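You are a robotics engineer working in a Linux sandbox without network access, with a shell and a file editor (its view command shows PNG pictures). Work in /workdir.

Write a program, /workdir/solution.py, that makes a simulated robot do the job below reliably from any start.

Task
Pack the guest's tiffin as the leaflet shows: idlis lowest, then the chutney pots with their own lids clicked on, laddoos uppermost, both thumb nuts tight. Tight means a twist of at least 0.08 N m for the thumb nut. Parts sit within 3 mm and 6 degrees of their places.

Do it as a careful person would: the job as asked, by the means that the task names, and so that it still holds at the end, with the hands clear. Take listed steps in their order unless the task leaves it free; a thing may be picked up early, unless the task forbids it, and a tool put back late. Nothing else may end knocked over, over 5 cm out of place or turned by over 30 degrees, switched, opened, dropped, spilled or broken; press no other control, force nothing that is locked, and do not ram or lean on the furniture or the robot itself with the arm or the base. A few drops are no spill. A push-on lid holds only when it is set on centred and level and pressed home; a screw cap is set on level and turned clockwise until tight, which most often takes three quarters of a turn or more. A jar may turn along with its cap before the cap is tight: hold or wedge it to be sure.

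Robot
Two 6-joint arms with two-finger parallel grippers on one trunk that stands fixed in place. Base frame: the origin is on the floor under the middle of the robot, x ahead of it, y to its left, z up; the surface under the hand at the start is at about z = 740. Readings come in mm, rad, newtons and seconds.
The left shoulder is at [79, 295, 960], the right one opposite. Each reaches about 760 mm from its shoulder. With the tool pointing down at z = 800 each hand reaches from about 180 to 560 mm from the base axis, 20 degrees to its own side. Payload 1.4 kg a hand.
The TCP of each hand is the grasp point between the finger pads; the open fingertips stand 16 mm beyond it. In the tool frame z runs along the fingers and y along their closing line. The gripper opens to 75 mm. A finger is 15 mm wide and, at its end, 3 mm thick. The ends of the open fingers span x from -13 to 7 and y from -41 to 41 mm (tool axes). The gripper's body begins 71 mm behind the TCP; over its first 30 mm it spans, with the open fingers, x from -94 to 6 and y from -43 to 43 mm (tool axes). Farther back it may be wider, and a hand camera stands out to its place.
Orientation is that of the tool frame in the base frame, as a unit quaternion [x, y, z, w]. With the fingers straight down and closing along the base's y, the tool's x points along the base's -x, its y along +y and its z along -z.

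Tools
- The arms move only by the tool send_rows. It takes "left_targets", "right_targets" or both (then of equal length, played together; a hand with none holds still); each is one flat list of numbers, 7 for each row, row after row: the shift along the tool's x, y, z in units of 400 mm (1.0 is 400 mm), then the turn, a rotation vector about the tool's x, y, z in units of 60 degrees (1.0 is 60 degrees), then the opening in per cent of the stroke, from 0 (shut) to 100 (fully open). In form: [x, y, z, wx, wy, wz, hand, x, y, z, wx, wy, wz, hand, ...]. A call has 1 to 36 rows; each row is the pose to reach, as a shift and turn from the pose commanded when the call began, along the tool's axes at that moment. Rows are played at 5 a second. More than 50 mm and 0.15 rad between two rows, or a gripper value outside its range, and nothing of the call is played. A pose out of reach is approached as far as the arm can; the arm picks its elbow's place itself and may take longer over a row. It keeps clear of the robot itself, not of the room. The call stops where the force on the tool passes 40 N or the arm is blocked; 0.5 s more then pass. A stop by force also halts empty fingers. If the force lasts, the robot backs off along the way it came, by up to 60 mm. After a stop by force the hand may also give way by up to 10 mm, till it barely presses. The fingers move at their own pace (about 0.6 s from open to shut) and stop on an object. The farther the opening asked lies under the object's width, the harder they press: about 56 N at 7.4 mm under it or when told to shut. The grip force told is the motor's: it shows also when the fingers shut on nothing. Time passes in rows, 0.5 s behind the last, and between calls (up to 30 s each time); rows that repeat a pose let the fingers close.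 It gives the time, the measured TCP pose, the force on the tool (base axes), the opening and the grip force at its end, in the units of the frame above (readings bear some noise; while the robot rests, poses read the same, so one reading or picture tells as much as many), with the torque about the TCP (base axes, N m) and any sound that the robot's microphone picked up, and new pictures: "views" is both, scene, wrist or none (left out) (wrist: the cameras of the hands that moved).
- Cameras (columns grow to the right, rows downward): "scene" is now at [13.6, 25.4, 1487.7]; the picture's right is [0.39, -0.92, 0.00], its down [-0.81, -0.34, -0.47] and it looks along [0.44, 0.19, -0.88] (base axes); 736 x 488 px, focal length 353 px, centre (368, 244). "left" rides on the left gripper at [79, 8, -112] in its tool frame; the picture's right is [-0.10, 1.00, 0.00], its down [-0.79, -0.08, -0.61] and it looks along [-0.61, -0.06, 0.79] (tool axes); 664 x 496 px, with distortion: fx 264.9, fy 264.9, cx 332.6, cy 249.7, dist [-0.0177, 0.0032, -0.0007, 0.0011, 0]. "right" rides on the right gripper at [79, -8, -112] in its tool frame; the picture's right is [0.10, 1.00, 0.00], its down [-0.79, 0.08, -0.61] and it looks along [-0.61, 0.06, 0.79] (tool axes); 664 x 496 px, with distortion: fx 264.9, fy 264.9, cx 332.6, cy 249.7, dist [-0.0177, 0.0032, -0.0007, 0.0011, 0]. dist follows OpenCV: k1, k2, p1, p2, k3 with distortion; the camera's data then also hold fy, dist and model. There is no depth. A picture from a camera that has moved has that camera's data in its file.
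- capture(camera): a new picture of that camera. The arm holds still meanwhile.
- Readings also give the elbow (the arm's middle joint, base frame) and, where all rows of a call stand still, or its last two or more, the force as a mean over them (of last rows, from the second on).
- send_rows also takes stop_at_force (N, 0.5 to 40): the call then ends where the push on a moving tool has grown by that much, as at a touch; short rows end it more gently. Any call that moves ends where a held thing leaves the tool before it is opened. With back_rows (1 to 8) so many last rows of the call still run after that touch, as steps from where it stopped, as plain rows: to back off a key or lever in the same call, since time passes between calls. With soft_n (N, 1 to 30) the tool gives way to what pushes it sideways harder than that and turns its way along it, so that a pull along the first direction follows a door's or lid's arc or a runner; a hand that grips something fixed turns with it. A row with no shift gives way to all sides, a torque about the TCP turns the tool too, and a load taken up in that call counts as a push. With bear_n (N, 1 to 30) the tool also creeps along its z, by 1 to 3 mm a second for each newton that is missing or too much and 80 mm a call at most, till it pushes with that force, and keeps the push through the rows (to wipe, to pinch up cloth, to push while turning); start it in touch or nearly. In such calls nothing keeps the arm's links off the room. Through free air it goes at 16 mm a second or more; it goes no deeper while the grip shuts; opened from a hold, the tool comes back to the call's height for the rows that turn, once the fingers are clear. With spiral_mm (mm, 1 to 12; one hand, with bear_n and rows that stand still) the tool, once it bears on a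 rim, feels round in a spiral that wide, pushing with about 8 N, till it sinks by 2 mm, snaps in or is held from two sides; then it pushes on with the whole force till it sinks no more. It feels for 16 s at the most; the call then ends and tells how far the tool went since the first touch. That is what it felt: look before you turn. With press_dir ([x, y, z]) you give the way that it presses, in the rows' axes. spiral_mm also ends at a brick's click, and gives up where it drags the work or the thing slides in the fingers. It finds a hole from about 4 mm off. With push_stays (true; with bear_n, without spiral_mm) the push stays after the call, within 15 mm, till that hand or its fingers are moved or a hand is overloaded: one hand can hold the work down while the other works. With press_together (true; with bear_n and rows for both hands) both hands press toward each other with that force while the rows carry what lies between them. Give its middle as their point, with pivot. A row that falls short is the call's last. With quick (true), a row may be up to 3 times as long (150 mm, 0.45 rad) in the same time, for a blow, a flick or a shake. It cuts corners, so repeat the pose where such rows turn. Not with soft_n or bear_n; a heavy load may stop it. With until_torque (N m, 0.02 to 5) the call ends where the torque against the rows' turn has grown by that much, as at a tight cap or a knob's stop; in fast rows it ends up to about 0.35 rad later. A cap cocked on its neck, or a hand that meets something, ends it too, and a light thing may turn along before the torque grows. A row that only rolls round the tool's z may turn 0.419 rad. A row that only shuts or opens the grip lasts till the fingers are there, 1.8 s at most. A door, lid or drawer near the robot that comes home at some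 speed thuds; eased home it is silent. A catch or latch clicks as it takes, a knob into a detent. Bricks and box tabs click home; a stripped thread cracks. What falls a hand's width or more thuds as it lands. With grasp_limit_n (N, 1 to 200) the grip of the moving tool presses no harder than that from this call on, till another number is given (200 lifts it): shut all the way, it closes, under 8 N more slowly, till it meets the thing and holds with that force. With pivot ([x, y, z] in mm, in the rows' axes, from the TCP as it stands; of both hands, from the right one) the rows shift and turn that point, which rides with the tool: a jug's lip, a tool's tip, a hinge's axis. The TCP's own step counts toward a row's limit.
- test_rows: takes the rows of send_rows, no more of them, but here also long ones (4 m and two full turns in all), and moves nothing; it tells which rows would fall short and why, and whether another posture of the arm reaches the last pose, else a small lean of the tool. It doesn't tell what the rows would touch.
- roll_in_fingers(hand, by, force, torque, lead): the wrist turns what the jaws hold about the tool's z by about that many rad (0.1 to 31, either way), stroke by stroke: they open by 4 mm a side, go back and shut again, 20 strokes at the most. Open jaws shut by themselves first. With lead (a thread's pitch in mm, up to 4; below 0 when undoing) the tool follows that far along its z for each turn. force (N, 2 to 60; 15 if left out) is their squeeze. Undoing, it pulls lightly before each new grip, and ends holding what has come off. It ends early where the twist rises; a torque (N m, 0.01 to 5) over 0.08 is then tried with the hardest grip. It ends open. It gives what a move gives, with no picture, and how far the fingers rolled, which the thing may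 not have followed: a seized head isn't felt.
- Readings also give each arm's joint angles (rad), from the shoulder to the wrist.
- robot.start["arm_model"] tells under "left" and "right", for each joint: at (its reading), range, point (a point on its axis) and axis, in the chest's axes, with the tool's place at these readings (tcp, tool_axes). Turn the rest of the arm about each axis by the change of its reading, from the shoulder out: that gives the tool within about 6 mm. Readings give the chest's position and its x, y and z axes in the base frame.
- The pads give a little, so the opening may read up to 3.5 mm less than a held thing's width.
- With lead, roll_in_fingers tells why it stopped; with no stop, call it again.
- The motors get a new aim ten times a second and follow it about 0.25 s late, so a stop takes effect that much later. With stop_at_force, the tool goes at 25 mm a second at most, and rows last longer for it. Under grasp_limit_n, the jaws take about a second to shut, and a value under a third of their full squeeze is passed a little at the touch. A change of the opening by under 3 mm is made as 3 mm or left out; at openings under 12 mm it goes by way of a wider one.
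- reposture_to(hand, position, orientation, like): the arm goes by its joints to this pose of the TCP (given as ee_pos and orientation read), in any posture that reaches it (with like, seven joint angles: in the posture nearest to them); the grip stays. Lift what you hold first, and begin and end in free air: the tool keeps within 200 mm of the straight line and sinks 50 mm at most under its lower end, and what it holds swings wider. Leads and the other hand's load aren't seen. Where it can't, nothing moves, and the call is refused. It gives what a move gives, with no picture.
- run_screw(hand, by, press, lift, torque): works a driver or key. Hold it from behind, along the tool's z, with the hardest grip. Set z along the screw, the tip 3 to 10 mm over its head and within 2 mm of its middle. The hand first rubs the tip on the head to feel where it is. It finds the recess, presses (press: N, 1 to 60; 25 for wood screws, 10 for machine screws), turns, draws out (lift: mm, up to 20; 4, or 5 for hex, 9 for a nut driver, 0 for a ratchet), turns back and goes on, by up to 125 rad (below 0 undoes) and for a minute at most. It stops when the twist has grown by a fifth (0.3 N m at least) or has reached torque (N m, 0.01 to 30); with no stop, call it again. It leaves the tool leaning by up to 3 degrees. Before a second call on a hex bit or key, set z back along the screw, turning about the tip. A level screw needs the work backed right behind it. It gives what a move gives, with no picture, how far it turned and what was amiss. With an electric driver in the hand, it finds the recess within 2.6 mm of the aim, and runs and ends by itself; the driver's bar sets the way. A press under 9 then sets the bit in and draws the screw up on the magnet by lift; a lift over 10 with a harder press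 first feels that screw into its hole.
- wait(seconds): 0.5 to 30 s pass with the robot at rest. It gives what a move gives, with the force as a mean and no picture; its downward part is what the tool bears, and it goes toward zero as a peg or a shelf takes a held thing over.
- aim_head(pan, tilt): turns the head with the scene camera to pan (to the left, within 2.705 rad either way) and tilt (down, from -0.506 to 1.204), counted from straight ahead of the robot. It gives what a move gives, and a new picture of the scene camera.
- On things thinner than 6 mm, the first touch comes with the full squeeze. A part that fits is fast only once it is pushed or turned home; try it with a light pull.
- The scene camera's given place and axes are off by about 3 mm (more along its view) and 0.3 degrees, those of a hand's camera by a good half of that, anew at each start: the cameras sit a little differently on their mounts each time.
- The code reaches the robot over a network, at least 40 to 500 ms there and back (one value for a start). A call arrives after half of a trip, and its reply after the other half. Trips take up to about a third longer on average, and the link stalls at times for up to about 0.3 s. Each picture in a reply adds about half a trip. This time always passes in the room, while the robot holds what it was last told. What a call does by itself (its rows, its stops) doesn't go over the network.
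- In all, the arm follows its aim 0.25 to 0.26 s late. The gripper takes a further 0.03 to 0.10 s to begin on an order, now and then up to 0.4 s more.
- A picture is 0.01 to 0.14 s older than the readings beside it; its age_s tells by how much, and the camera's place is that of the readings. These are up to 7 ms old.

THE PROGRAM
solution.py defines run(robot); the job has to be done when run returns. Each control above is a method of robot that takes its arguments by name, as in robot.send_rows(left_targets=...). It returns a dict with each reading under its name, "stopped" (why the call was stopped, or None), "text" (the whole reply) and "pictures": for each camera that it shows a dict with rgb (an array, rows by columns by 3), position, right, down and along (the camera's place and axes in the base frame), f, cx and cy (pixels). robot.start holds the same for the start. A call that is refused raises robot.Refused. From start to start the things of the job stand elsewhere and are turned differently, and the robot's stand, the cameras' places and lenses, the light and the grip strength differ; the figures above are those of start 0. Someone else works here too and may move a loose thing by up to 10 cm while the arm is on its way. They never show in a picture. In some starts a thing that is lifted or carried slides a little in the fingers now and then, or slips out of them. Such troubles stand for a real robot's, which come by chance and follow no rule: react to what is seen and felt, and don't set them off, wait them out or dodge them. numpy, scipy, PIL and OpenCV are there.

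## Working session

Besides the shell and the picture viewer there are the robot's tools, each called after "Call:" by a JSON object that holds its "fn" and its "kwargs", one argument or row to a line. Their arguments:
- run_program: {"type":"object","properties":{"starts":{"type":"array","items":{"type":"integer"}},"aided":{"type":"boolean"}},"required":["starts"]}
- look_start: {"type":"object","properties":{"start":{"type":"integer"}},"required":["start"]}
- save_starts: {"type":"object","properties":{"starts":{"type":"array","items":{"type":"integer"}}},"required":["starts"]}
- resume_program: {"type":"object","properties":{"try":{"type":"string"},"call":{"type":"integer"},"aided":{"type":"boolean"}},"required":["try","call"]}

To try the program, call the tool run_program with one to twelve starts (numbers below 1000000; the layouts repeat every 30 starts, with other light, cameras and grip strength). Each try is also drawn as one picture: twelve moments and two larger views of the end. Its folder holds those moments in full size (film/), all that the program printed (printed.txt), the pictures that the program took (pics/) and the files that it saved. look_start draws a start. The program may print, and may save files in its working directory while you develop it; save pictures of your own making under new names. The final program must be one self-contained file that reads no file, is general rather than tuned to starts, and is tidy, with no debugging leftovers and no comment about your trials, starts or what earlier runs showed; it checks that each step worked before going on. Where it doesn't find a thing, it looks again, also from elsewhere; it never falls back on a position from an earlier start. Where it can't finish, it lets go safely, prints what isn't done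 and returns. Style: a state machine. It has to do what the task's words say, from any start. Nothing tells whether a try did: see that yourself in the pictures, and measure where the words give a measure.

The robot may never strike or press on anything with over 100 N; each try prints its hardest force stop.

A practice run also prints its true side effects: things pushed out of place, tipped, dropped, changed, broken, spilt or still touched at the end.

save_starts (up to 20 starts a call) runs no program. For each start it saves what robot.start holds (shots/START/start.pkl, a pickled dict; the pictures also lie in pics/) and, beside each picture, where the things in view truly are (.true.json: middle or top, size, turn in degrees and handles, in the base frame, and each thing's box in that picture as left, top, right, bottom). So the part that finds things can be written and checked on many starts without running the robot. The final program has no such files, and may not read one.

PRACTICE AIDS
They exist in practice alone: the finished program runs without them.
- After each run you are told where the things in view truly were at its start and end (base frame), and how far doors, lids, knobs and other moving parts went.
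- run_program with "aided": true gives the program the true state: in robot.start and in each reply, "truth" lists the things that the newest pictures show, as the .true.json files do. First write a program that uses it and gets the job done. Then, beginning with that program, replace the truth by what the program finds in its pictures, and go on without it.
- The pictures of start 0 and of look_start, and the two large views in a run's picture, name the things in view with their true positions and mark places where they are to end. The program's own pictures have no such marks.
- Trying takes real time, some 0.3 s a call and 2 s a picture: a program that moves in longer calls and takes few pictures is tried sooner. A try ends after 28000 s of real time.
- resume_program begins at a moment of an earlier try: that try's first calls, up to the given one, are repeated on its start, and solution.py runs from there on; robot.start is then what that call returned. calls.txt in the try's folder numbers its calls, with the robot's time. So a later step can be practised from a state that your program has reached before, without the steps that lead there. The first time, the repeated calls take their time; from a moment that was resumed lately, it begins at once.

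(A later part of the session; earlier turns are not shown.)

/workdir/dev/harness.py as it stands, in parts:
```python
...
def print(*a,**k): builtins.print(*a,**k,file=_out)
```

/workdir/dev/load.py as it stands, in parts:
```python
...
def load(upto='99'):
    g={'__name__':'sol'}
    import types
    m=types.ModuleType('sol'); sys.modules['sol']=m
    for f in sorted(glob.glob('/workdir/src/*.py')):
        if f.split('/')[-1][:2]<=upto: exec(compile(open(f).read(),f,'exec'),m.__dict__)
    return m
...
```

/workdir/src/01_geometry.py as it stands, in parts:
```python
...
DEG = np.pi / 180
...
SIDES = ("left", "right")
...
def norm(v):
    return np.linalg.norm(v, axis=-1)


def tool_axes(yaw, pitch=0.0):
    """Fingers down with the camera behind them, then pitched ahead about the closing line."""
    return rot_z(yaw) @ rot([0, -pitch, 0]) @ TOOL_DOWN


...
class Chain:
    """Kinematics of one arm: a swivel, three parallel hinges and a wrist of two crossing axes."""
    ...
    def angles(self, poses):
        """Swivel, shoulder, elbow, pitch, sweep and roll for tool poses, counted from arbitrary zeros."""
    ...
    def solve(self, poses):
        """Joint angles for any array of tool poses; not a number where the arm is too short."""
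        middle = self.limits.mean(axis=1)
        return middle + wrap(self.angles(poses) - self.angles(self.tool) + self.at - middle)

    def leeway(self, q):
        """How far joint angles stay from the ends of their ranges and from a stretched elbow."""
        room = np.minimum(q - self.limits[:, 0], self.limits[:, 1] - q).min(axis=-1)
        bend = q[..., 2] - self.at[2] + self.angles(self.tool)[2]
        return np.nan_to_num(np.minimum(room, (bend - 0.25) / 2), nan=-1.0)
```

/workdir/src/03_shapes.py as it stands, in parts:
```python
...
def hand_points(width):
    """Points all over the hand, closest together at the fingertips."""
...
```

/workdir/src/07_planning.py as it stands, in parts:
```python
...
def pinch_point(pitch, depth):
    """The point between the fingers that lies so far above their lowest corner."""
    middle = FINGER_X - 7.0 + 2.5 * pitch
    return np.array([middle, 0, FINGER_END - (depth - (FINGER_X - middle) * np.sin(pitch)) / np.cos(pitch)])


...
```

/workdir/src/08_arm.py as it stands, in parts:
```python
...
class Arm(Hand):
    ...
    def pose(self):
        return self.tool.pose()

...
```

```bash
cd /workdir && cat src/09_skills.py src/10_job.py
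```

```text
# ------------------------------------------------------------------ handling

FINGERTIPS = np.array([[0, 20, 10.0], [0, -20, 10.0]])
SLIDING = spread(1.0, 1.0, 0.6, 0.6)
# Height of the underside of a part's holes above its foot.
HOLES_AT = {TIN: EAR_TOP - 3, LID: LID_TOP - 3, HANDLE: 0.0}


def marks_of(kind):
    """Two points of a part that tell how well it lies."""
    x = ROD_X if kind.skin is None else 0.0
    return np.array([[x, 0, HOLES_AT.get(kind, 0.0)], [-x, 0, HOLES_AT.get(kind, 0.0)]])


class Worker(Arm):
    """What one hand can do with the parts."""

    def __init__(self, robot, world, side):
        super().__init__(robot, world, side)
        self.pinch = None       # where the load is held, tool axes

    def sight(self, thing):
        """Makes sure that a thing is still where the hand is heading."""
        before = thing.pose()
        if thing not in self.look():
            raise Setback("the %s is not to be seen" % thing.kind.name)
        moved = twist_between(before, thing.pose())
        if norm(moved[3:]) > 10 or (thing.kind.skin is None and norm(moved[:3]) > 10 * DEG):
            raise Setback("the %s has moved" % thing.kind.name)

    def grips(self, kind):
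        width = GRIPS[kind].width
        return max(0.5 * width, width - 9, 1.8) < self.width < width + 6

    def pick(self, thing, grasp):
        kind, grip = thing.kind, GRIPS[thing.kind]

        def goal(back):
            return backed_off(thing.pose() @ grasp, back)

        self.set_fingers(grip.width + grip.gap, rows=1)
        self.go(shifted(goal(HOVER), 10 * UP))
        self.sight(thing)
        near = kind.height - grip.height + grip.depth + 4
        self.slide(goal(near), 10)
        self.sight(thing)
        self.settle(goal(near), FINGERTIPS, 1.2)
        self.slide(goal(0))
        if self.settle(goal(0), FINGERTIPS, 0.7) > 3:
            raise Setback("the fingers do not get down to the %s" % kind.name)
        self.set_fingers(0, grip.force, 3)
        if not self.grips(kind):
            raise Setback("the fingers missed the %s" % kind.name)
        in_hand = inverse(self.pose()) @ thing.pose()
        self.pinch = carry(in_hand, pinch_of(kind, grasp)) * [1, 0, 1]
        self.load = thing
        thing.reset(self.tool, shifted(in_hand, self.pinch - carry(in_hand, pinch_of(kind, grasp))), np.zeros(6))
        thing.loosen(np.r_[np.array([2.5, 2.5, 3.0]) * DEG, 1.2, 0.6, 1.2], self.pinch)
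        self.slide(shifted(self.pose(), 12 * UP))

    def watch(self, sliding=1.0):
        """Measures how the load sits in the fingers; tells whether it was seen."""
        thing = self.load
        for share in (sliding, 5.0):
            if not self.grips(thing.kind):
                raise Setback("the %s has slipped out" % thing.kind.name)
            thing.loosen(share * SLIDING * [1, 1, 1, 1, 0.3, 1], self.pinch)
            if thing in self.look():
                return True
        return False

    def bring_over(self, target):
        """Carries the load over the pose target(); gives the tool's pose for each height above that."""
        thing, clutter = self.load, Clutter(self.world)
        placed = plan_place(self, clutter, thing.kind, target(), thing.local)[1]
        if placed is None:
            raise Setback("the %s cannot be put in as it is held" % thing.kind.name)
        variant = inverse(target()) @ placed

        def goal(height):
            return shifted(target() @ variant @ inverse(thing.local), height * UP)

        self.go(goal(rise_over(clutter, target())))
        if not self.watch(2.0):
            raise Setback("the %s is not to be seen in the fingers" % thing.kind.name)
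        return goal

    def line_up(self, goal, height, tolerance):
        """Brings the load exactly over its place."""
        for _ in range(3):
            self.watch(0.4)
            marks = carry(self.load.local, marks_of(self.load.kind))
            if self.miss(goal(height), marks) < 1.3 * tolerance:
                return
            self.settle(goal(height), marks, tolerance)

    def let_go(self, base, wider):
        """Opens the fingers and rises clear."""
        thing, self.load = self.load, None
        self.set_fingers(max(self.width, GRIPS[thing.kind].width) + wider, rows=3)
        placed = thing.pose()
        if base is None:
            thing.reset(None, pose(rot_z(yaw_of(placed)), [*placed[:2, 3], TABLE_Z]), spread(0.1, 3, 3, 0.2))
        else:
            thing.pass_to(base, spread(2, 1.5, 1.5, 1.5))
            if thing.kind.skin is not None or abs(yaw_of(thing.local)) > 90 * DEG:
                thing.local = thing.local @ pose(rot_z(np.pi if thing.kind.skin is None else -yaw_of(thing.local)), np.zeros(3))
        grip = GRIPS[thing.kind]
        self.slide(shifted(self.pose(), (thing.kind.height - grip.height + grip.depth + 12) * UP))

    def set_down(self, base, target):
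        """Puts the load on the table or into a tin."""
        thing = self.load
        goal = self.bring_over(target)
        heights = (12.0,) if base is None else (base.kind.height + 2, 5.0)
        for height in heights:
            self.slide(goal(height), 10)
            self.line_up(goal, height, 0.6 if base else 2.0)
        self.slide(goal(0))
        self.settle(goal(-0.3), carry(thing.local, marks_of(thing.kind)), 0.6 if base else 2.0, 3)
        self.let_go(base, 5 if base else 12)

    def thread(self, frame, base, target):
        """Lowers the load with its holes over the rods."""
        thing = self.load
        goal, marks = self.bring_over(target), marks_of(thing.kind)
        entry = carry(frame.pose(), ROD_TOP * UP)[2] - carry(target(), marks)[:, 2].mean()
        within = max(entry - 9, 1.0)

        def held_up(height):
            return (carry(thing.pose(), marks) - carry(target(), marks))[:, 2].max() - height

        for _ in range(5):
            self.slide(goal(entry + 5), 10)
            self.line_up(goal, entry + 4, 0.5)
            self.slide(goal(within), 2.5)
            if self.watch(2.0) and held_up(within) < 4.5:
                break
        else:
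            raise Setback("the %s does not go onto the rods" % thing.kind.name)
        for height in np.linspace(within, 4, 2 + int(within / 60))[1:]:
            if within > 6:
                self.slide(goal(height), 8)
                self.watch()
        self.slide(goal(-1.5), 3)
        self.watch()
        self.let_go(base, 10)

    def press(self, cap, tool):
        """Presses a pot's lid home with the shut fingers; tells whether it clicked."""
        def goal(height):
            return shifted(cap.pose() @ tool, height * UP)

        self.slide(goal(12))
        self.set_fingers(0, 10)
        self.look()
        self.slide(goal(3))
        self.settle(goal(3), FINGERTIPS * [1, 0, 1], 0.7)
        self.slide(goal(-1), 2)
        start = self.command
        for low, high in ((0, 12), (12, 21), (21, 30)):
            forces = [*np.linspace(low, high, 6)[1:], high]
            clicked = "click" in self.play([self.bearing(start, force) for force in forces])["text"]
            if clicked:
                break
        self.play([self.bearing(start, force) for force in np.linspace(high, 0, 8)])
        self.slide(goal(25))
        return clicked


# ------------------------------------------------------------------ the job

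TIN_FLOOR, TIN_PITCH, LID_SEAT, HANDLE_SEAT, CAP_SEAT = 2.5, 44.0, 43.0, 7.2, 24.0
IDLI_RING, POT_RING, LADDOO_RING = 26.0, 23.0, 26.5


@dataclass(eq=False)
class Step:
    """One picture of the leaflet: a part goes to `place`, in the axes of the part that `base` brought."""
    kind: Kind
    base: "Step" = None
    place: np.ndarray = None
    thing: Thing = None
    done: bool = False
    setbacks: int = 0

    def target(self):
        return self.place if self.base is None else self.base.thing.pose() @ self.place


def leaflet():
    steps = [Step(FRAME)]

    def add(kind, base, z, radius=0.0, degrees=0):
        steps.append(Step(kind, base, pose(np.eye(3), radius * heading(degrees * DEG) + z * UP)))
        return steps[-1]

    tin = add(TIN, steps[0], PLATE_TOP)
    for degrees in (90, 210, 330):
        add(IDLI, tin, TIN_FLOOR, IDLI_RING, degrees)
    tin = add(TIN, tin, TIN_PITCH)
    pots = [add(kind, tin, TIN_FLOOR, POT_RING, degrees) for kind, degrees in zip(POTS, (90, 270))]
    for kind, pot in zip(CAPS, pots):
        add(kind, pot, CAP_SEAT)
    tin = add(TIN, tin, TIN_PITCH)
    for degrees in (45, 135, 225, 315):
        add(LADDOO, tin, TIN_FLOOR, LADDOO_RING, degrees)
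    handle = add(HANDLE, add(LID, tin, LID_SEAT), HANDLE_SEAT)
    for degrees in (0, 180):
        add(NUT, handle, STRIP_TOP, ROD_X, degrees)
    return steps


@dataclass
class Move:
    """Bringing one thing to a step's place, or else to a spot on the table."""
    arm: Worker
    thing: Thing
    grasp: np.ndarray
    spot: np.ndarray = None


HEAD_VIEWS = ((0.55, 0.95), (-0.15, 1.0))
# x, y, yaw and pitch (degrees) from which each hand looks over its side of the table.
OVERVIEWS = {"left": ((400, 330, 0, 12), (380, 420, 25, 16), (330, 300, 75, 8), (330, 250, -80, 8), (400, 60, -35, 24)),
             "right": ((400, -200, 10, 12), (340, -260, -70, 8), (330, -200, 95, 8), (400, -20, 35, 24), (300, -80, 20, 0))}


class Job:
    """The state machine.  Each state is a method that does its work and returns the next state."""

    def __init__(self, robot):
        self.robot, self.world = robot, World()
        self.arms = [Worker(robot, self.world, side) for side in SIDES]
        self.head = Head(self.world)
        self.steps = leaflet()
        self.move = None

    @property
    def step(self):
        return next((step for step in self.steps if not step.done), None)

    @property
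    def frame(self):
        return self.steps[0].thing

    def run(self, state):
        while state is not None:
            try:
                state = state()
            except Setback as setback:
                print("Setback:", setback)
                state = self.recover

    def use(self, arm):
        for other in self.arms:
            if other is not arm:
                other.park()
        return arm

    def look_from_head(self, least=SURE):
        self.use(None)
        for pan, tilt in HEAD_VIEWS:
            picture = self.head.picture(self.robot.aim_head(pan=pan, tilt=tilt))
            self.world.follow(picture, self.head.camera)
            self.world.discover(picture, self.head.camera, self.world.unaccounted(), least)
            yield picture

    def look_from_hand(self, arm, least=SURE):
        for x, y, yaw, pitch in OVERVIEWS[arm.side]:
            self.use(arm).go(pose(tool_axes(yaw * DEG, pitch * DEG), [x, y, 960]))
            yield arm.look(least)

    # -------------------------------------------------------------- states

    def survey(self):
        """Finds the parts and the room, and calibrates both hands against them."""
        for arm in self.arms:
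            arm.find_fingers(Picture(self.robot.start["pictures"][arm.side]))
        for picture in self.look_from_head():
            self.world.room.take_in(picture, self.head.camera.pose())
        self.world.room.work_out(self.world.things)
        for arm in self.arms[::-1]:
            list(self.look_from_hand(arm))
        self.world.room.work_out(self.world.things)
        return self.choose

    def search(self):
        """Looks again, and from elsewhere, for what is missing."""
        for least in (SURE, TRUSTED):
            for _ in itertools.chain(self.look_from_head(least), *(self.look_from_hand(arm, least) for arm in self.arms)):
                if not self.world.unaccounted():
                    return self.choose
        return self.choose if self.supply() else self.finish

    def supply(self):
        """The things that could serve the present step."""
        if self.step.thing is not None:
            return [self.step.thing]
        return [thing for thing in self.world.of_kind(self.step.kind) if thing.loose]

    def choose(self):
        """Plans the next move."""
        step = self.step
        if step is None or step.setbacks > 5:
            return self.finish
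        if not self.supply():
            return self.search
        if step.kind is FRAME:
            step.thing = self.supply()[0]
            step.place, in_the_way = plan_stand(self.world, self.arms, step.thing)
            if in_the_way:
                return self.put_aside(in_the_way[0])
            if np.allclose(step.place, step.thing.pose()):
                step.done = True
                return self.choose
        plans = [(*plan_transfer(arm, self.world, thing, step.target()), arm, thing)
                 for thing in self.supply() for arm in self.arms]
        cost, grasp, arm, thing = min(plans, key=lambda plan: plan[0] + 0.5 * plan[2].parked)
        if grasp is None:
            return self.put_aside(self.supply()[0])
        self.move = Move(arm, thing, grasp)
        return self.fetch

    def put_aside(self, thing):
        """Plans to bring a thing to a free spot, in reach of both hands if it can be."""
        for hands in (self.arms, self.arms[:1], self.arms[1:]):
            for spot in plan_aside(self.world, hands, thing, self.steps[0].place):
                cost, grasp, arm = min(((*plan_transfer(arm, self.world, thing, spot), arm) for arm in self.arms),
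                                       key=lambda plan: plan[0])
                if grasp is not None:
                    self.move = Move(arm, thing, grasp, spot)
                    return self.fetch
        raise Setback("neither hand can take the %s" % thing.kind.name)

    def fetch(self):
        move = self.move
        self.use(move.arm).pick(move.thing, move.grasp)
        if move.spot is not None:
            return self.set_aside
        return self.thread if self.step.kind in HOLES_AT else self.screw if self.step.kind is NUT else self.put_in

    def set_aside(self):
        self.move.arm.set_down(None, lambda: self.move.spot)
        self.move.arm.look()
        return self.choose

    def put_in(self):
        step = self.step
        self.move.arm.set_down(step.base and step.base.thing, step.target)
        step.thing = self.move.thing
        return self.click_on if step.kind in CAPS else self.check

    def thread(self):
        step = self.step
        self.move.arm.thread(self.frame, step.base.thing, step.target)
        step.thing = self.move.thing
        return self.check

    def click_on(self):
        arm, cap = self.move.arm, self.move.thing
        arm.look()
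        R = tool_axes(np.arctan2(-arm.pose()[1, 0], -arm.pose()[0, 0]), 10 * DEG)
        arm.press(cap, inverse(cap.pose()) @ pose(R, carry(cap.pose(), cap.kind.height * UP) - R @ [1, 0, FINGER_END]))
        return self.check

    def screw(self):
        return self.finish

    def check(self):
        arm = self.move.arm
        arm.look()
        arm.slide(lifted(arm, arm.pose(), carry(self.step.target(), self.step.kind.height * UP)[2] + 70), 14)
        arm.look()
        self.step.done = True
        return self.choose

    def recover(self):
        self.step.setbacks += 1
        arm = self.move and self.move.arm
        if arm and arm.load:
            return self.finish
        if arm:
            arm.set_fingers(arm.width + 6)
            arm.slide(lifted(arm, arm.pose(), arm.pose()[2, 3] + 70), 14)
            arm.look()
        return self.search if self.world.unaccounted() else self.choose

    def finish(self):
        for step in self.steps:
            if not step.done:
                print("Not done:", step.kind.name)


def run(robot):
    job = Job(robot)
    job.run(job.survey)
```

```bash
cd /workdir && cat dev/harness.py dev/hooks.py dev/dry.py dev/mk.sh dev/rep2.py dev/mo.py dev/lp.py
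```

```text
# ---- dev harness: logging, overlays, saved states
import pickle, copyreg, glob, os, time, traceback
np.set_printoptions(precision=2, suppress=True, linewidth=170)
NAMES={'tiffin frame':FRAME,'tiffin tin':TIN,'tiffin lid':LID,'tiffin handle':HANDLE,'small idli':IDLI,'laddoo':LADDOO,'thumb nut':NUT,'green chutney pot':POTS[0],'red chutney pot':POTS[1],'green pot lid':CAPS[0],'red pot lid':CAPS[1]}
class Logged:
    def __init__(self, robot):
        self._r=robot; self.start=robot.start; self.Refused=robot.Refused; self.log=[('start',{},robot.start)]; self.n=0; self.truth=robot.start.get('truth',[])
    def __getattr__(self, name):
        f=getattr(self._r,name)
        def call(**kw):
            self.n+=1
            r=f(**kw); self.log.append((name,kw,r))
            if r.get('pictures') and 'truth' in r: self.truth=r['truth']
            if r.get('stopped'): print('   #%d STOP'%self.n,r['stopped'])
            for line in r['text'].split('\n'):
                if 'sound' in line or 'heard' in line or 'out of reach' in line: print('   #%d'%self.n,line)
            return r
        return call
    def save(self):
        for n,k,r in self.log:
            for p in r.get('pictures',{}).values():
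                if isinstance(p['rgb'],np.ndarray): p['rgb']=cv2.imencode('.png',p['rgb'])[1].tobytes()
        pickle.dump(self.log,open('log.pkl','wb'))
def overlay(p,cam,things,name,found={},scale=2):
    im=cv2.resize(np.clip(p.rgb*130/np.percentile(p.rgb,70),0,255).astype(np.uint8),None,fx=scale,fy=scale,interpolation=cv2.INTER_CUBIC)
    for t in things:
        Z=t.seen_from(cam)[0]
        if Z[2,3]<40: continue
        P,uv,n=contour(p,t.kind,Z); uv=uv[p.shows(uv)]
        if t.kind is FRAME: uv=np.vstack([uv,p.project(carry(Z,both_ends(arc(ROD_X,ROD_TOP,2.2,spacing=1.5))[:,:3]))])
        for a in uv: cv2.circle(im,tuple(((a+.5)*scale*16).astype(int)-8),10,(255,255,0) if t in found else (255,0,0),-1,cv2.LINE_AA,4)
    cv2.imwrite(name,im[:,:,::-1],[cv2.IMWRITE_JPEG_QUALITY,90])
def show(T):
    return '%s yaw %.1f tilt %.1f'%(np.round(T[:3,3],1),yaw_of(T)/DEG,tilt_of(T)/DEG)
class _P(pickle.Pickler):
    def persistent_id(self,o):
        if isinstance(o,Kind): return ('kind',o.name)
        if isinstance(o,Logged): return ('robot',)
        if isinstance(o,type) and globals().get(o.__name__) is o and o.__module__==World.__module__: return ('class',o.__name__)
def save_state(robot,state,tag):
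    with open('state_%04d_%s.pkl'%(robot.n,tag),'wb') as f: _P(f).dump(state)
def load_state(robot,path):
    class U(pickle.Unpickler):
        def persistent_load(self,k):
            return robot if k[0]=='robot' else globals()[k[1]] if k[0]=='class' else {q.name:q for q in KINDS}[k[1]]
    robot.n=int(os.path.basename(path).split('_')[1])
    return U(open(path,'rb')).load()

import builtins
_out=open('out.txt','w',buffering=1)
def print(*a,**k): builtins.print(*a,**k,file=_out)
# ---- dev hooks: overlays on each look, truth comparisons, saved states
DEV=dict(robot=None,job=None,tag='')
_follow=World.follow
def follow(self,picture,camera,*a,**k):
    f=_follow(self,picture,camera,*a,**k); DEV['last']=(picture,camera,f); return f
World.follow=follow
def cmp(th):
    c=carry(th.pose(),[0,0,th.kind.height/2]); T=[t for t in DEV['robot'].truth if NAMES.get(t['name']) is th.kind]
    if not T: return ''
    t=min(T,key=lambda t:norm(c-t['centre']))
    return '' if norm(c-t['centre'])>30 else ' | truth %s yaw %d tilt %d z %s'%(np.array(t['centre']),t['yaw'],t['tilt'],t['foot_top_z'])
_look=Arm.look
def look(self,*a,**k):
    before=self.load.local if self.load else None
    f=_look(self,*a,**k); p,cam,_=DEV['last']; n=self.robot.n
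    overlay(p,cam,self.world.things,'o_%04d_%s.jpg'%(n,DEV['tag']),f)
    job=DEV['job']; th=self.load or (job.move.thing if job.move else None); o=''
    if th:
        o=' %s %s %s'%(th.kind.name,'%.2f/%.2f'%(f[th].support,f[th].seen) if th in f else 'UNSEEN',show(th.pose()))+cmp(th)
        if self.load: t=twist_between(before,th.local); o+=' inhand '+str(np.r_[t[:3]/DEG,t[3:]].round(1))
    d=[t.kind.name for t in self.world.things if t.doubted and t.loose]
    print('  #%d look %d%s'%(n,len(f),o),*(['doubted',d] if d else []))
    return f
Arm.look=look
_settle=Arm.settle
def settle(self,goal,marks,*a,**k):
    m=self.miss(goal,marks); n=self.robot.n; r=_settle(self,goal,marks,*a,**k); print('    settle %.1f -> %.1f (%d)'%(m,r,self.robot.n-n)); return r
Arm.settle=settle
_sf=Arm.set_fingers
def set_fingers(self,opening,*a,**k):
    r=_sf(self,opening,*a,**k); print('    #%d fingers %.1f -> %.1f  F %.1f'%(self.robot.n,opening,self.width,r[self.side+'_grip_force'])); return r
Arm.set_fingers=set_fingers
def dev_run(robot,job,state,stop=lambda job,name:False):
    DEV.update(robot=robot,job=job)
    try:
        while state is not None:
            name=state.__name__; st=job.step; k=job.steps.index(st) if st else 99; DEV['tag']='%d%s'%(k,name); t0=time.process_time()
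            if stop(job,name): break
            if name in ('choose','screw','tighten','click_on'): save_state(robot,job,DEV['tag'])
            print('#%d == %s step %d %s'%(robot.n,name,k,st and st.kind.name))
            try: state=state()
            except Setback as e: print('   SETBACK',e); state=job.recover
            if name=='choose' and job.move and state==job.fetch: m=job.move; print('   plan',m.arm.side,m.thing.kind.name,show(m.thing.pose()),'pitch %.0f'%(pitch_of(m.grasp)/DEG),'to',show(m.spot if m.spot is not None else job.step.target()),'%.1fs'%(time.process_time()-t0))
            if name=='check' and st.base: print('   RESULT',st.kind.name,show(st.thing.local),'off',twist_between(st.place,st.thing.local)[3:].round(1))
    except Exception:
        print(traceback.format_exc())
    finally:
        robot.save()
def resume(robot,path):
    robot=Logged(robot); job=load_state(robot,path)
    return robot,job
def run(robot):
    robot=Logged(robot); job=Job(robot); dev_run(robot,job,job.survey)
# dry planning of whole job from a survey log
import sys,time; sys.path.insert(0,'/workdir/dev')
from load import *; import load as LD; sol=LD.load(); from sol import *
def show(T): return '%s yaw %.0f'%(np.round(T[:3,3]),yaw_of(T)/DEG)
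class R: pass
def surveyed(run):
    L=log(run); r=R(); r.start=L[0][2]; job=Job(r); w=job.world
    for i in (3,4):
        p=job.head.picture(L[i][2]); w.follow(p,job.head.camera); w.discover(p,job.head.camera,w.unaccounted(),0.55); w.room.take_in(p,job.head.camera.pose())
    w.room.work_out(w.things); return job
def dry(job):
    for n in range(40):
        t=time.time(); st=job.step
        if st is None: break
        try: s=job.choose()
        except Setback as e: print('SETBACK',st.kind.name,e); break
        if s!=job.fetch: print(st.kind.name,s.__name__); continue
        m=job.move; T=m.spot if m.spot is not None else st.target()
        c=plan_transfer(m.arm,job.world,m.thing,T)[0]
        print(' %s%s %s p%.0f c%.1f %.0fs'%('ASIDE ' if m.spot is not None else '',m.thing.kind.name,m.arm.side[0],pitch_of(m.grasp)/DEG,c,time.time()-t),show(T) if m.spot is not None or st.base is None else '',end=';')
        if m.spot is not None or st.base is None: m.thing.local=T
        else: m.thing.parent=st.base.thing; m.thing.local=st.place
        if m.spot is None: st.thing=m.thing; st.done=True
    print()
if __name__=='__main__':
    for run in sys.argv[1:]: print(run); dry(surveyed(run))
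#!/bin/bash
# mk.sh extra...: solution.py = src modules + harness + hooks + extra
cd /workdir; cat src/*.py dev/harness.py dev/hooks.py "$@" > solution.py; python3 -m py_compile solution.py
# unaided replay of a survey log
import sys,time; sys.path.insert(0,'/workdir/dev')
from load import *; import load as LD; sol=LD.load('06'); from sol import *
from mont import mont
NAMES={'tiffin frame':FRAME,'tiffin tin':TIN,'tiffin lid':LID,'tiffin handle':HANDLE,'small idli':IDLI,'laddoo':LADDOO,'thumb nut':NUT,'green chutney pot':POTS[0],'red chutney pot':POTS[1],'green pot lid':CAPS[0],'red pot lid':CAPS[1]}
def roomimg(w):
    r=w.room; im=np.dstack([(r.tall<0)*200+(r.low<0)*55,(r.tray<0)*200+r.bare*55,(r.low<0)*200]).astype(np.uint8)
    for t in w.things: im[footprint(t.kind,t.pose(),PLAN)]=255
    im[int((r.front-PLAN[0,0,0])/CELL)]=255
    return im[::-1,::-1].copy()
def replay(run,upto=99,verbose=True):
    L=log(run); w=World(); hands={s:Hand(w,L[0][2],s) for s in SIDES}; head=Head(w)
    for s in SIDES: hands[s].find_fingers(Picture(L[0][2]['pictures'][s]))
    for i,(n,k,r) in enumerate(L[:upto]):
        if 'left_ee_pos' in r:
            for h in hands.values(): h.read(r)
        for c in r.get('pictures',{}) if i else []:
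            t=time.time(); e=head if c=='scene' else hands[c]; p=e.picture(r)
            f=w.follow(p,e.camera); t1=time.time(); dbt=[t.kind.name for t in w.things if t.doubted]
            d=w.discover(p,e.camera,w.unaccounted()) if norm(e.camera.doubt()[:3])<1.2*DEG else {}
            if c=='scene': w.room.take_in(p,e.camera.pose())
            E=[min([t.pose()[:2,3]-q['centre'][:2] for t in w.of_kind(NAMES[q['name']])],key=norm) for q in L[0][2]['truth'] if q['name'] in NAMES and w.of_kind(NAMES[q['name']])]; E=np.array([e for e in E if norm(e)<45])
            hc=head.camera.local
            if verbose==2: print(i,c,len(f),len(d),'mean',E.mean(0),'sd',E.std(0),'head',rotvec(hc[:3,:3])/DEG,hc[:3,3],'doubt',w.things[0].doubt()[3:], np.r_[hands[c].linkage.errors[:6]/DEG,hands[c].linkage.errors[12:]] if c!='scene' else '')
            elif verbose: print(i,c,len(f),'doubt',dbt,'new',[t.kind.name for t in d] if len(d)<8 else len(d),'missing',[t.kind.name for t in w.missing],'%.1f+%.1fs'%(t1-t,time.time()-t1))
        if i==4: w.room.work_out(w.things)
    T=[r['truth'] for n,k,r in L[:upto] if 'truth' in r][-1]
    print(run,'errors',np.array([min([norm(t.pose()[:2,3]-q['centre'][:2]) for t in w.of_kind(NAMES[q['name']])]+[99]) for q in L[0][2]['truth'] if q['name'] in NAMES]).round(1))
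    return w
if __name__=='__main__':
    mont([roomimg(replay(r,26 if r[:3]=='013' else 99,int(sys.argv[1]))) for r in sys.argv[2:]],cols=2)
import sys,glob; sys.path.insert(0,'/workdir/dev')
from mont import mont
run=sys.argv[1]; fs=[glob.glob(f'/workdir/runs/{run}/o_{int(n):04d}*.jpg')[0] for n in sys.argv[2:] if n.isdigit()]
kw=dict(cols=2,scale=0.65,crop=(0,0,1328,720))
for a in sys.argv[2:]:
    if '=' in a: k,v=a.split('='); kw[k]=eval(v)
mont(fs,**kw)
import sys; sys.path.insert(0,'/workdir/dev')
from load import *; from mont import mont
# lp.py RUN:idx[:cam] ... [k=v]
kw=dict(cols=2); ims=[]; logs={}
for a in sys.argv[1:]:
    if '=' in a: k,v=a.split('='); kw[k]=eval(v); continue
    run,i,*c=a.split(':'); L=logs.setdefault(run,None) or log(run); logs[run]=L
    for n,p in L[int(i)][2]['pictures'].items():
        if not c or c[0]==n: ims.append(np.clip(p['rgb']*(130/np.percentile(p['rgb'],70)),0,255).astype(np.uint8))
mont(ims,**kw)
```

View /workdir/start0/pics/000_scene.png

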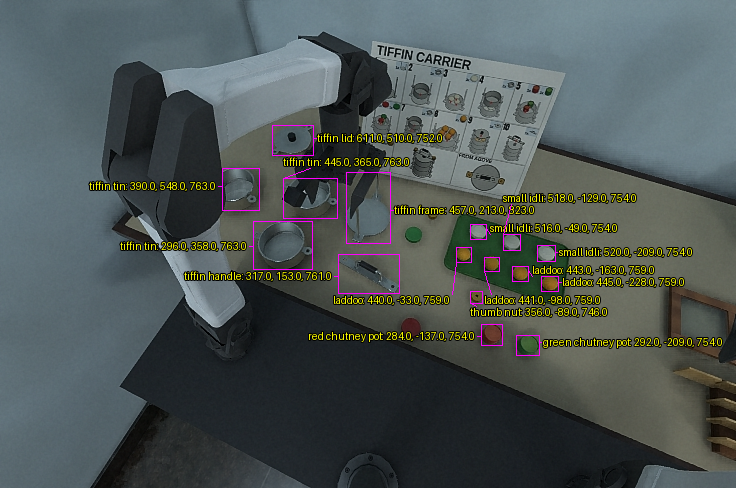

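```bash
cd /workdir && ls runs/ | tail -30; ls runs/013_start28 | head -60; cat dev/load.py dev/mont.py
```

```text
003_start9
004_start0
005_start2
006_start0
006_start13
006_start3
007_start0
008_start0
009_start0
009_start14
009_start2
009_start21
009_start28
009_start7
010_start0
010_start2
011_start2
012_start28
013_start28
calls.txt
film
film.png
log.pkl
o_0003_head.jpg
o_0004_head.jpg
o_0006_survey.jpg
o_0008_survey.jpg
o_0010_survey.jpg
o_0012_survey.jpg
o_0014_survey.jpg
o_0017_survey.jpg
o_0019_survey.jpg
o_0021_survey.jpg
o_0023_survey.jpg
o_0025_survey.jpg
o_0029_hover.jpg
o_0031_near.jpg
o_0039_lifted.jpg
o_0041_above.jpg
o_0051_frame.jpg
o_0055_hover.jpg
o_0057_near.jpg
o_0064_lifted.jpg
o_0067_above.jpg
o_0069_entry.jpg
o_0075_entry2.jpg
o_0082_in.jpg
o_0084_in.jpg
o_0088_down.jpg
o_0091_released.jpg
o_0093_top.jpg
o_0096_hover.jpg
o_0098_near.jpg
o_0109_lifted.jpg
o_0111_above.jpg
o_0113_entry.jpg
o_0119_entry2.jpg
o_0126_in.jpg
o_0128_in.jpg
o_0132_down.jpg
o_0135_released.jpg
o_0137_top.jpg
o_0140_hover.jpg
o_0142_near.jpg
o_0150_lifted.jpg
o_0153_above.jpg
o_0155_entry.jpg
o_0161_entry2.jpg
o_0166_in.jpg
o_0168_in.jpg
o_0172_down.jpg
o_0175_released.jpg
o_0177_top.jpg
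out.txt
pics
printed.txt
solution.py
state_0026_surveyed.pkl
state_0051_frame.pkl
import glob,pickle,sys
import numpy as np
np.set_printoptions(precision=2,suppress=True,linewidth=170)
def load(upto='99'):
    g={'__name__':'sol'}
    import types
    m=types.ModuleType('sol'); sys.modules['sol']=m
    for f in sorted(glob.glob('/workdir/src/*.py')):
        if f.split('/')[-1][:2]<=upto: exec(compile(open(f).read(),f,'exec'),m.__dict__)
    return m
def readT(r,s):
    from scipy.spatial.transform import Rotation
    T=np.eye(4); T[:3,:3]=Rotation.from_quat(r[s+'_orientation']).as_matrix(); T[:3,3]=r[s+'_ee_pos']; return T
def log(run):
    import cv2
    L=pickle.load(open(f'/workdir/runs/{run}/log.pkl','rb'))
    for n,k,r in L:
        for p in r.get('pictures',{}).values():
            if isinstance(p['rgb'],bytes): p['rgb']=cv2.imdecode(np.frombuffer(p['rgb'],np.uint8),1)
    return L
import sys
from PIL import Image
def mont(files,cols=2,scale=1.0,crop=None,rot=False,out='/tmp/m.png',gain=1.0):
    ims=[Image.open(f).convert('RGB') if isinstance(f,str) else Image.fromarray(f) for f in files]
    if crop: ims=[im.crop(crop) for im in ims]
    if rot: ims=[im.rotate(180) for im in ims]
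    if gain!=1: ims=[im.point(lambda v:min(255,int(v*gain))) for im in ims]
    ims=[im.resize((int(im.width*scale),int(im.height*scale)),Image.LANCZOS) for im in ims]
    w=max(i.width for i in ims);h=max(i.height for i in ims)
    W=Image.new('RGB',(w*cols,h*((len(ims)+cols-1)//cols)))
    for i,im in enumerate(ims): W.paste(im,((i%cols)*w,(i//cols)*h))
    W.save(out)
```

```bash
cd /workdir && export OMP_NUM_THREADS=1 && ls shots/0 shots/0/pics && python3 - <<'E'
import sys,json,glob,pickle; sys.path.insert(0,'dev')
from load import *; import load as LD; sol=LD.load(); from sol import *
for s in range(30):
    st=pickle.load(open(f'shots/{s}/start.pkl','rb')); B={k:Chain(st,k).base[:2] for k in SIDES}
    T={}
    for f in glob.glob(f'shots/{s}/pics/*.true.json'):
        d=json.load(open(f)); d=d if isinstance(d,list) else d.get('things',d)
        for t in d:
            c=t.get('centre') or t.get('top'); T[(t['name'],round(c[0]),round(c[1]))]=t
    o={}
    for (n,x,y),t in T.items():
        r=min(norm(np.array([x,y])-b) for b in B.values()); o.setdefault(n,[]).append((int(r),x,y))
    print(s,' '.join('%s %s'%(n.split()[-1][:5],max(v) if 'tiffin' in n else max(v)[0]) for n,v in sorted(o.items()) if n in('tiffin lid','tiffin tin','tiffin frame','tiffin handle','small idli','laddoo','thumb nut')))
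E
```

```text
shots/0:
pics
start.pkl

shots/0/pics:
000_left.json
000_left.png
000_left.true.json
000_right.json
000_right.png
000_right.true.json
000_scene.json
000_scene.png
000_scene.true.json
0 laddo 464 idli 520 nut 363 frame (406, 457, 213) handl (296, 317, 153) lid (589, 611, 510) tin (412, 390, 548)
1 laddo 565 idli 631 nut 354 frame (472, 508, 150) handl (289, 339, 220) lid (609, 603, 578) tin (505, 412, 663)
2 laddo 428 idli 486 nut 315 frame (412, 467, 232) handl (265, 254, 119) lid (571, 543, 606) tin (353, 395, 415)
3 laddo 499 idli 546 nut 351 frame (401, 435, 156) handl (224, 269, 218) lid (619, 619, 566) tin (469, 518, 402)
4 laddo 500 idli 558 nut 344 frame (433, 458, 129) handl (292, 305, 140) lid (586, 620, 476) tin (471, 531, 315)
5 laddo 443 idli 509 nut 253 frame (460, 468, 86) handl (287, 269, 102) lid (555, 580, 494) tin (444, 504, 273)
6 laddo 497 idli 554 nut 294 frame (463, 480, 104) handl (303, 329, 160) lid (572, 592, 512) tin (490, 550, 285)
7 laddo 565 idli 641 nut 451 frame (427, 468, 173) handl (314, 322, 125) lid (624, 627, 562) tin (506, 563, 360)
8 laddo 476 idli 529 nut 393 frame (453, 478, 124) handl (271, 269, 126) lid (525, 527, 542) tin (409, 467, 342)
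9 laddo 492 idli 554 nut 336 frame (537, 564, 114) handl (332, 347, 131) lid (639, 647, 555) tin (552, 609, 364)
10 laddo 528 idli 593 nut 329 frame (485, 527, 169) handl (381, 400, 127) lid (663, 666, 570) tin (458, 403, 605)
11 laddo 501 idli 560 nut 353 frame (460, 475, 99) handl (305, 312, 127) lid (519, 537, 505) tin (491, 550, 258)
12 laddo 490 idli 550 nut 346 frame (444, 475, 140) handl (286, 310, 159) lid (604, 620, 529) tin (477, 536, 338)
13 laddo 450 idli 497 nut 270 frame (362, 398, 170) handl (202, 230, 191) lid (587, 576, 582) tin (424, 478, 376)
14 laddo 488 idli 554 nut 542 frame (430, 460, 140) handl (283, 296, 142) lid (688, 740, 406) tin (496, 556, 326)
15 laddo 448 idli 509 nut 365 frame (439, 444, 85) handl (286, 290, 129) lid (559, 610, 406) tin (390, 377, 528)
16 laddo 452 idli 505 nut 357 frame (377, 415, 172) handl (226, 219, 138) lid (632, 635, 562) tin (428, 485, 353)
17 laddo 488 idli 550 nut 316 frame (513, 524, 80) handl (370, 381, 114) lid (645, 691, 436) tin (450, 511, 307)
18 laddo 456 idli 520 nut 481 frame (330, 377, 207) handl (314, 306, 104) lid (545, 552, 536) tin (401, 339, 589)
19 laddo 444 idli 493 nut 228 frame (436, 460, 124) handl (211, 193, 135) lid (470, 458, 552) tin (362, 420, 345)
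20 laddo 487 idli 543 nut 334 frame (438, 474, 154) handl (326, 324, 107) lid (716, 769, 407) tin (502, 561, 335)
21 laddo 410 idli 475 nut 261 frame (489, 491, 67) handl (327, 326, 108) lid (483, 516, 462) tin (481, 541, 275)
22 laddo 437 idli 500 nut 423 frame (520, 487, 2) handl (608, 606, -33) lid (540, 588, 413) tin (484, 537, 213)
23 laddo 465 idli 528 nut 217 frame (519, 552, 132) handl (295, 301, 129) lid (665, 707, 456) tin (469, 529, 324)
24 laddo 428 idli 486 nut 330 frame (320, 375, 240) handl (272, 234, 90) lid (636, 624, 595) tin (447, 494, 410)
25 laddo 464 idli 528 nut 363 frame (369, 425, 240) handl (208, 257, 231) lid (562, 473, 682) tin (491, 552, 305)
26 laddo 517 idli 572 nut 516 frame (463, 503, 164) handl (310, 323, 135) lid (646, 658, 544) tin (505, 565, 325)
27 laddo 520 idli 563 nut 235 frame (467, 505, 156) handl (244, 235, 129) lid (592, 594, 557) tin (416, 365, 583)
28 laddo 445 idli 516 nut 422 frame (558, 534, -5) handl (222, 250, 184) lid (627, 678, 411) tin (467, 519, 210)
29 laddo 504 idli 564 nut 308 frame (462, 488, 124) handl (292, 311, 150) lid (655, 687, 490) tin (442, 500, 350)
```

```bash
cd /workdir && export OMP_NUM_THREADS=1 && python3 - <<'E'
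import sys,json,glob,pickle; sys.path.insert(0,'dev')
from load import *; import load as LD; sol=LD.load(); from sol import *
st=pickle.load(open('shots/20/start.pkl','rb')); c=Chain(st,'left'); print(c.limits, c.base, c.angles(c.tool), c.at)
for p in (39,45,48,52,56,60,70):
    R=tool_axes(0,p*DEG); rs=np.arange(550,800,1.0)
    T=np.array([pose(R,np.array([c.base[0]+r,c.base[1],757])-R@pinch_point(p*DEG,6)) for r in rs]); q=c.solve(T); lw=c.leeway(q)
    H=hand_points(40)@R.T+T[0,:3,3]
    print(p,'reach',rs[lw>0.05].max(),rs[lw>-0.02].max(),rs[~np.isnan(q).any(1)].max(),'lowest cam',H[hand_points(40)[:,0]>30,2].min().round(1),q[lw>0.05][-1].round(2))
E
```

```text
[[-2.58  3.02]
 [-1.54  2.06]
 [ 0.03  3.05]
 [-1.54  1.54]
 [ 0.03  3.11]
 [-2.06  2.06]] [ 60.12 299.78 919.1 ] [ 0.2  -1.24  1.27 -0.03  1.58  0.  ] [0.2  0.33 1.51 1.3  1.58 0.2 ]
39 reach 651.0 656.0 659.0 lowest cam 778.5 [-0.    1.35  0.61  0.5   1.57 -0.  ]
45 reach 674.0 679.0 682.0 lowest cam 763.7 [-0.    1.38  0.61  0.37  1.57 -0.  ]
48 reach 685.0 690.0 693.0 lowest cam 756.2 [-0.    1.39  0.6   0.31  1.57 -0.  ]
52 reach 698.0 704.0 706.0 lowest cam 746.2 [-0.    1.41  0.61  0.21  1.57 -0.  ]
56 reach 711.0 716.0 718.0 lowest cam 736.3 [-0.    1.45  0.59  0.13  1.57 -0.  ]
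60 reach 721.0 726.0 729.0 lowest cam 726.4 [-0.    1.46  0.61  0.02  1.57 -0.  ]
70 reach 741.0 746.0 749.0 lowest cam 702.3 [-0.    1.54  0.6  -0.22  1.57 -0.  ]
```

Call:
{"fn": "look_start", "kwargs": {
  "start": 20
}}

```text
clock: 0.0
left_ee_pos: [368.3, 229.3, 962.2]
left_orientation: [0.001, 1.0, 0.003, 0.002]
left_ft_force: [-0.6, -0.7, -0.6]
left_ft_torque: [-0.01, -0.01, 0.06]
left_width: 74.9
left_grip_force: 0.1
left_joint angles: [0.201, 0.332, 0.0, 1.506, 1.3, 1.578, 0.201]
left_elbow: [164.0, 279.1, 1209.9]
right_ee_pos: [269.2, -450.1, 960.1]
right_orientation: [0.001, 1.0, -0.008, -0.009]
right_ft_force: [-0.9, -0.4, -0.2]
right_ft_torque: [-0.05, 0.03, 0.0]
right_width: 74.9
right_grip_force: 0.0
right_joint angles: [-0.522, 0.094, 0.0, 1.808, 1.246, 1.593, -0.522]
right_elbow: [99.1, -321.9, 1222.9]
chest position: [-0.0, -0.2, 960.0]
chest axes: [[1.0, -0.0004, 0.0], [0.0004, 1.0, 0.0], [0.0, 0.0, 1.0]]
head pan, tilt: [0.183, 1.011]
pictures: runs/014_start20/pics/000_scene.png, runs/014_start20/pics/000_right.png, runs/014_start20/pics/000_left.png
```

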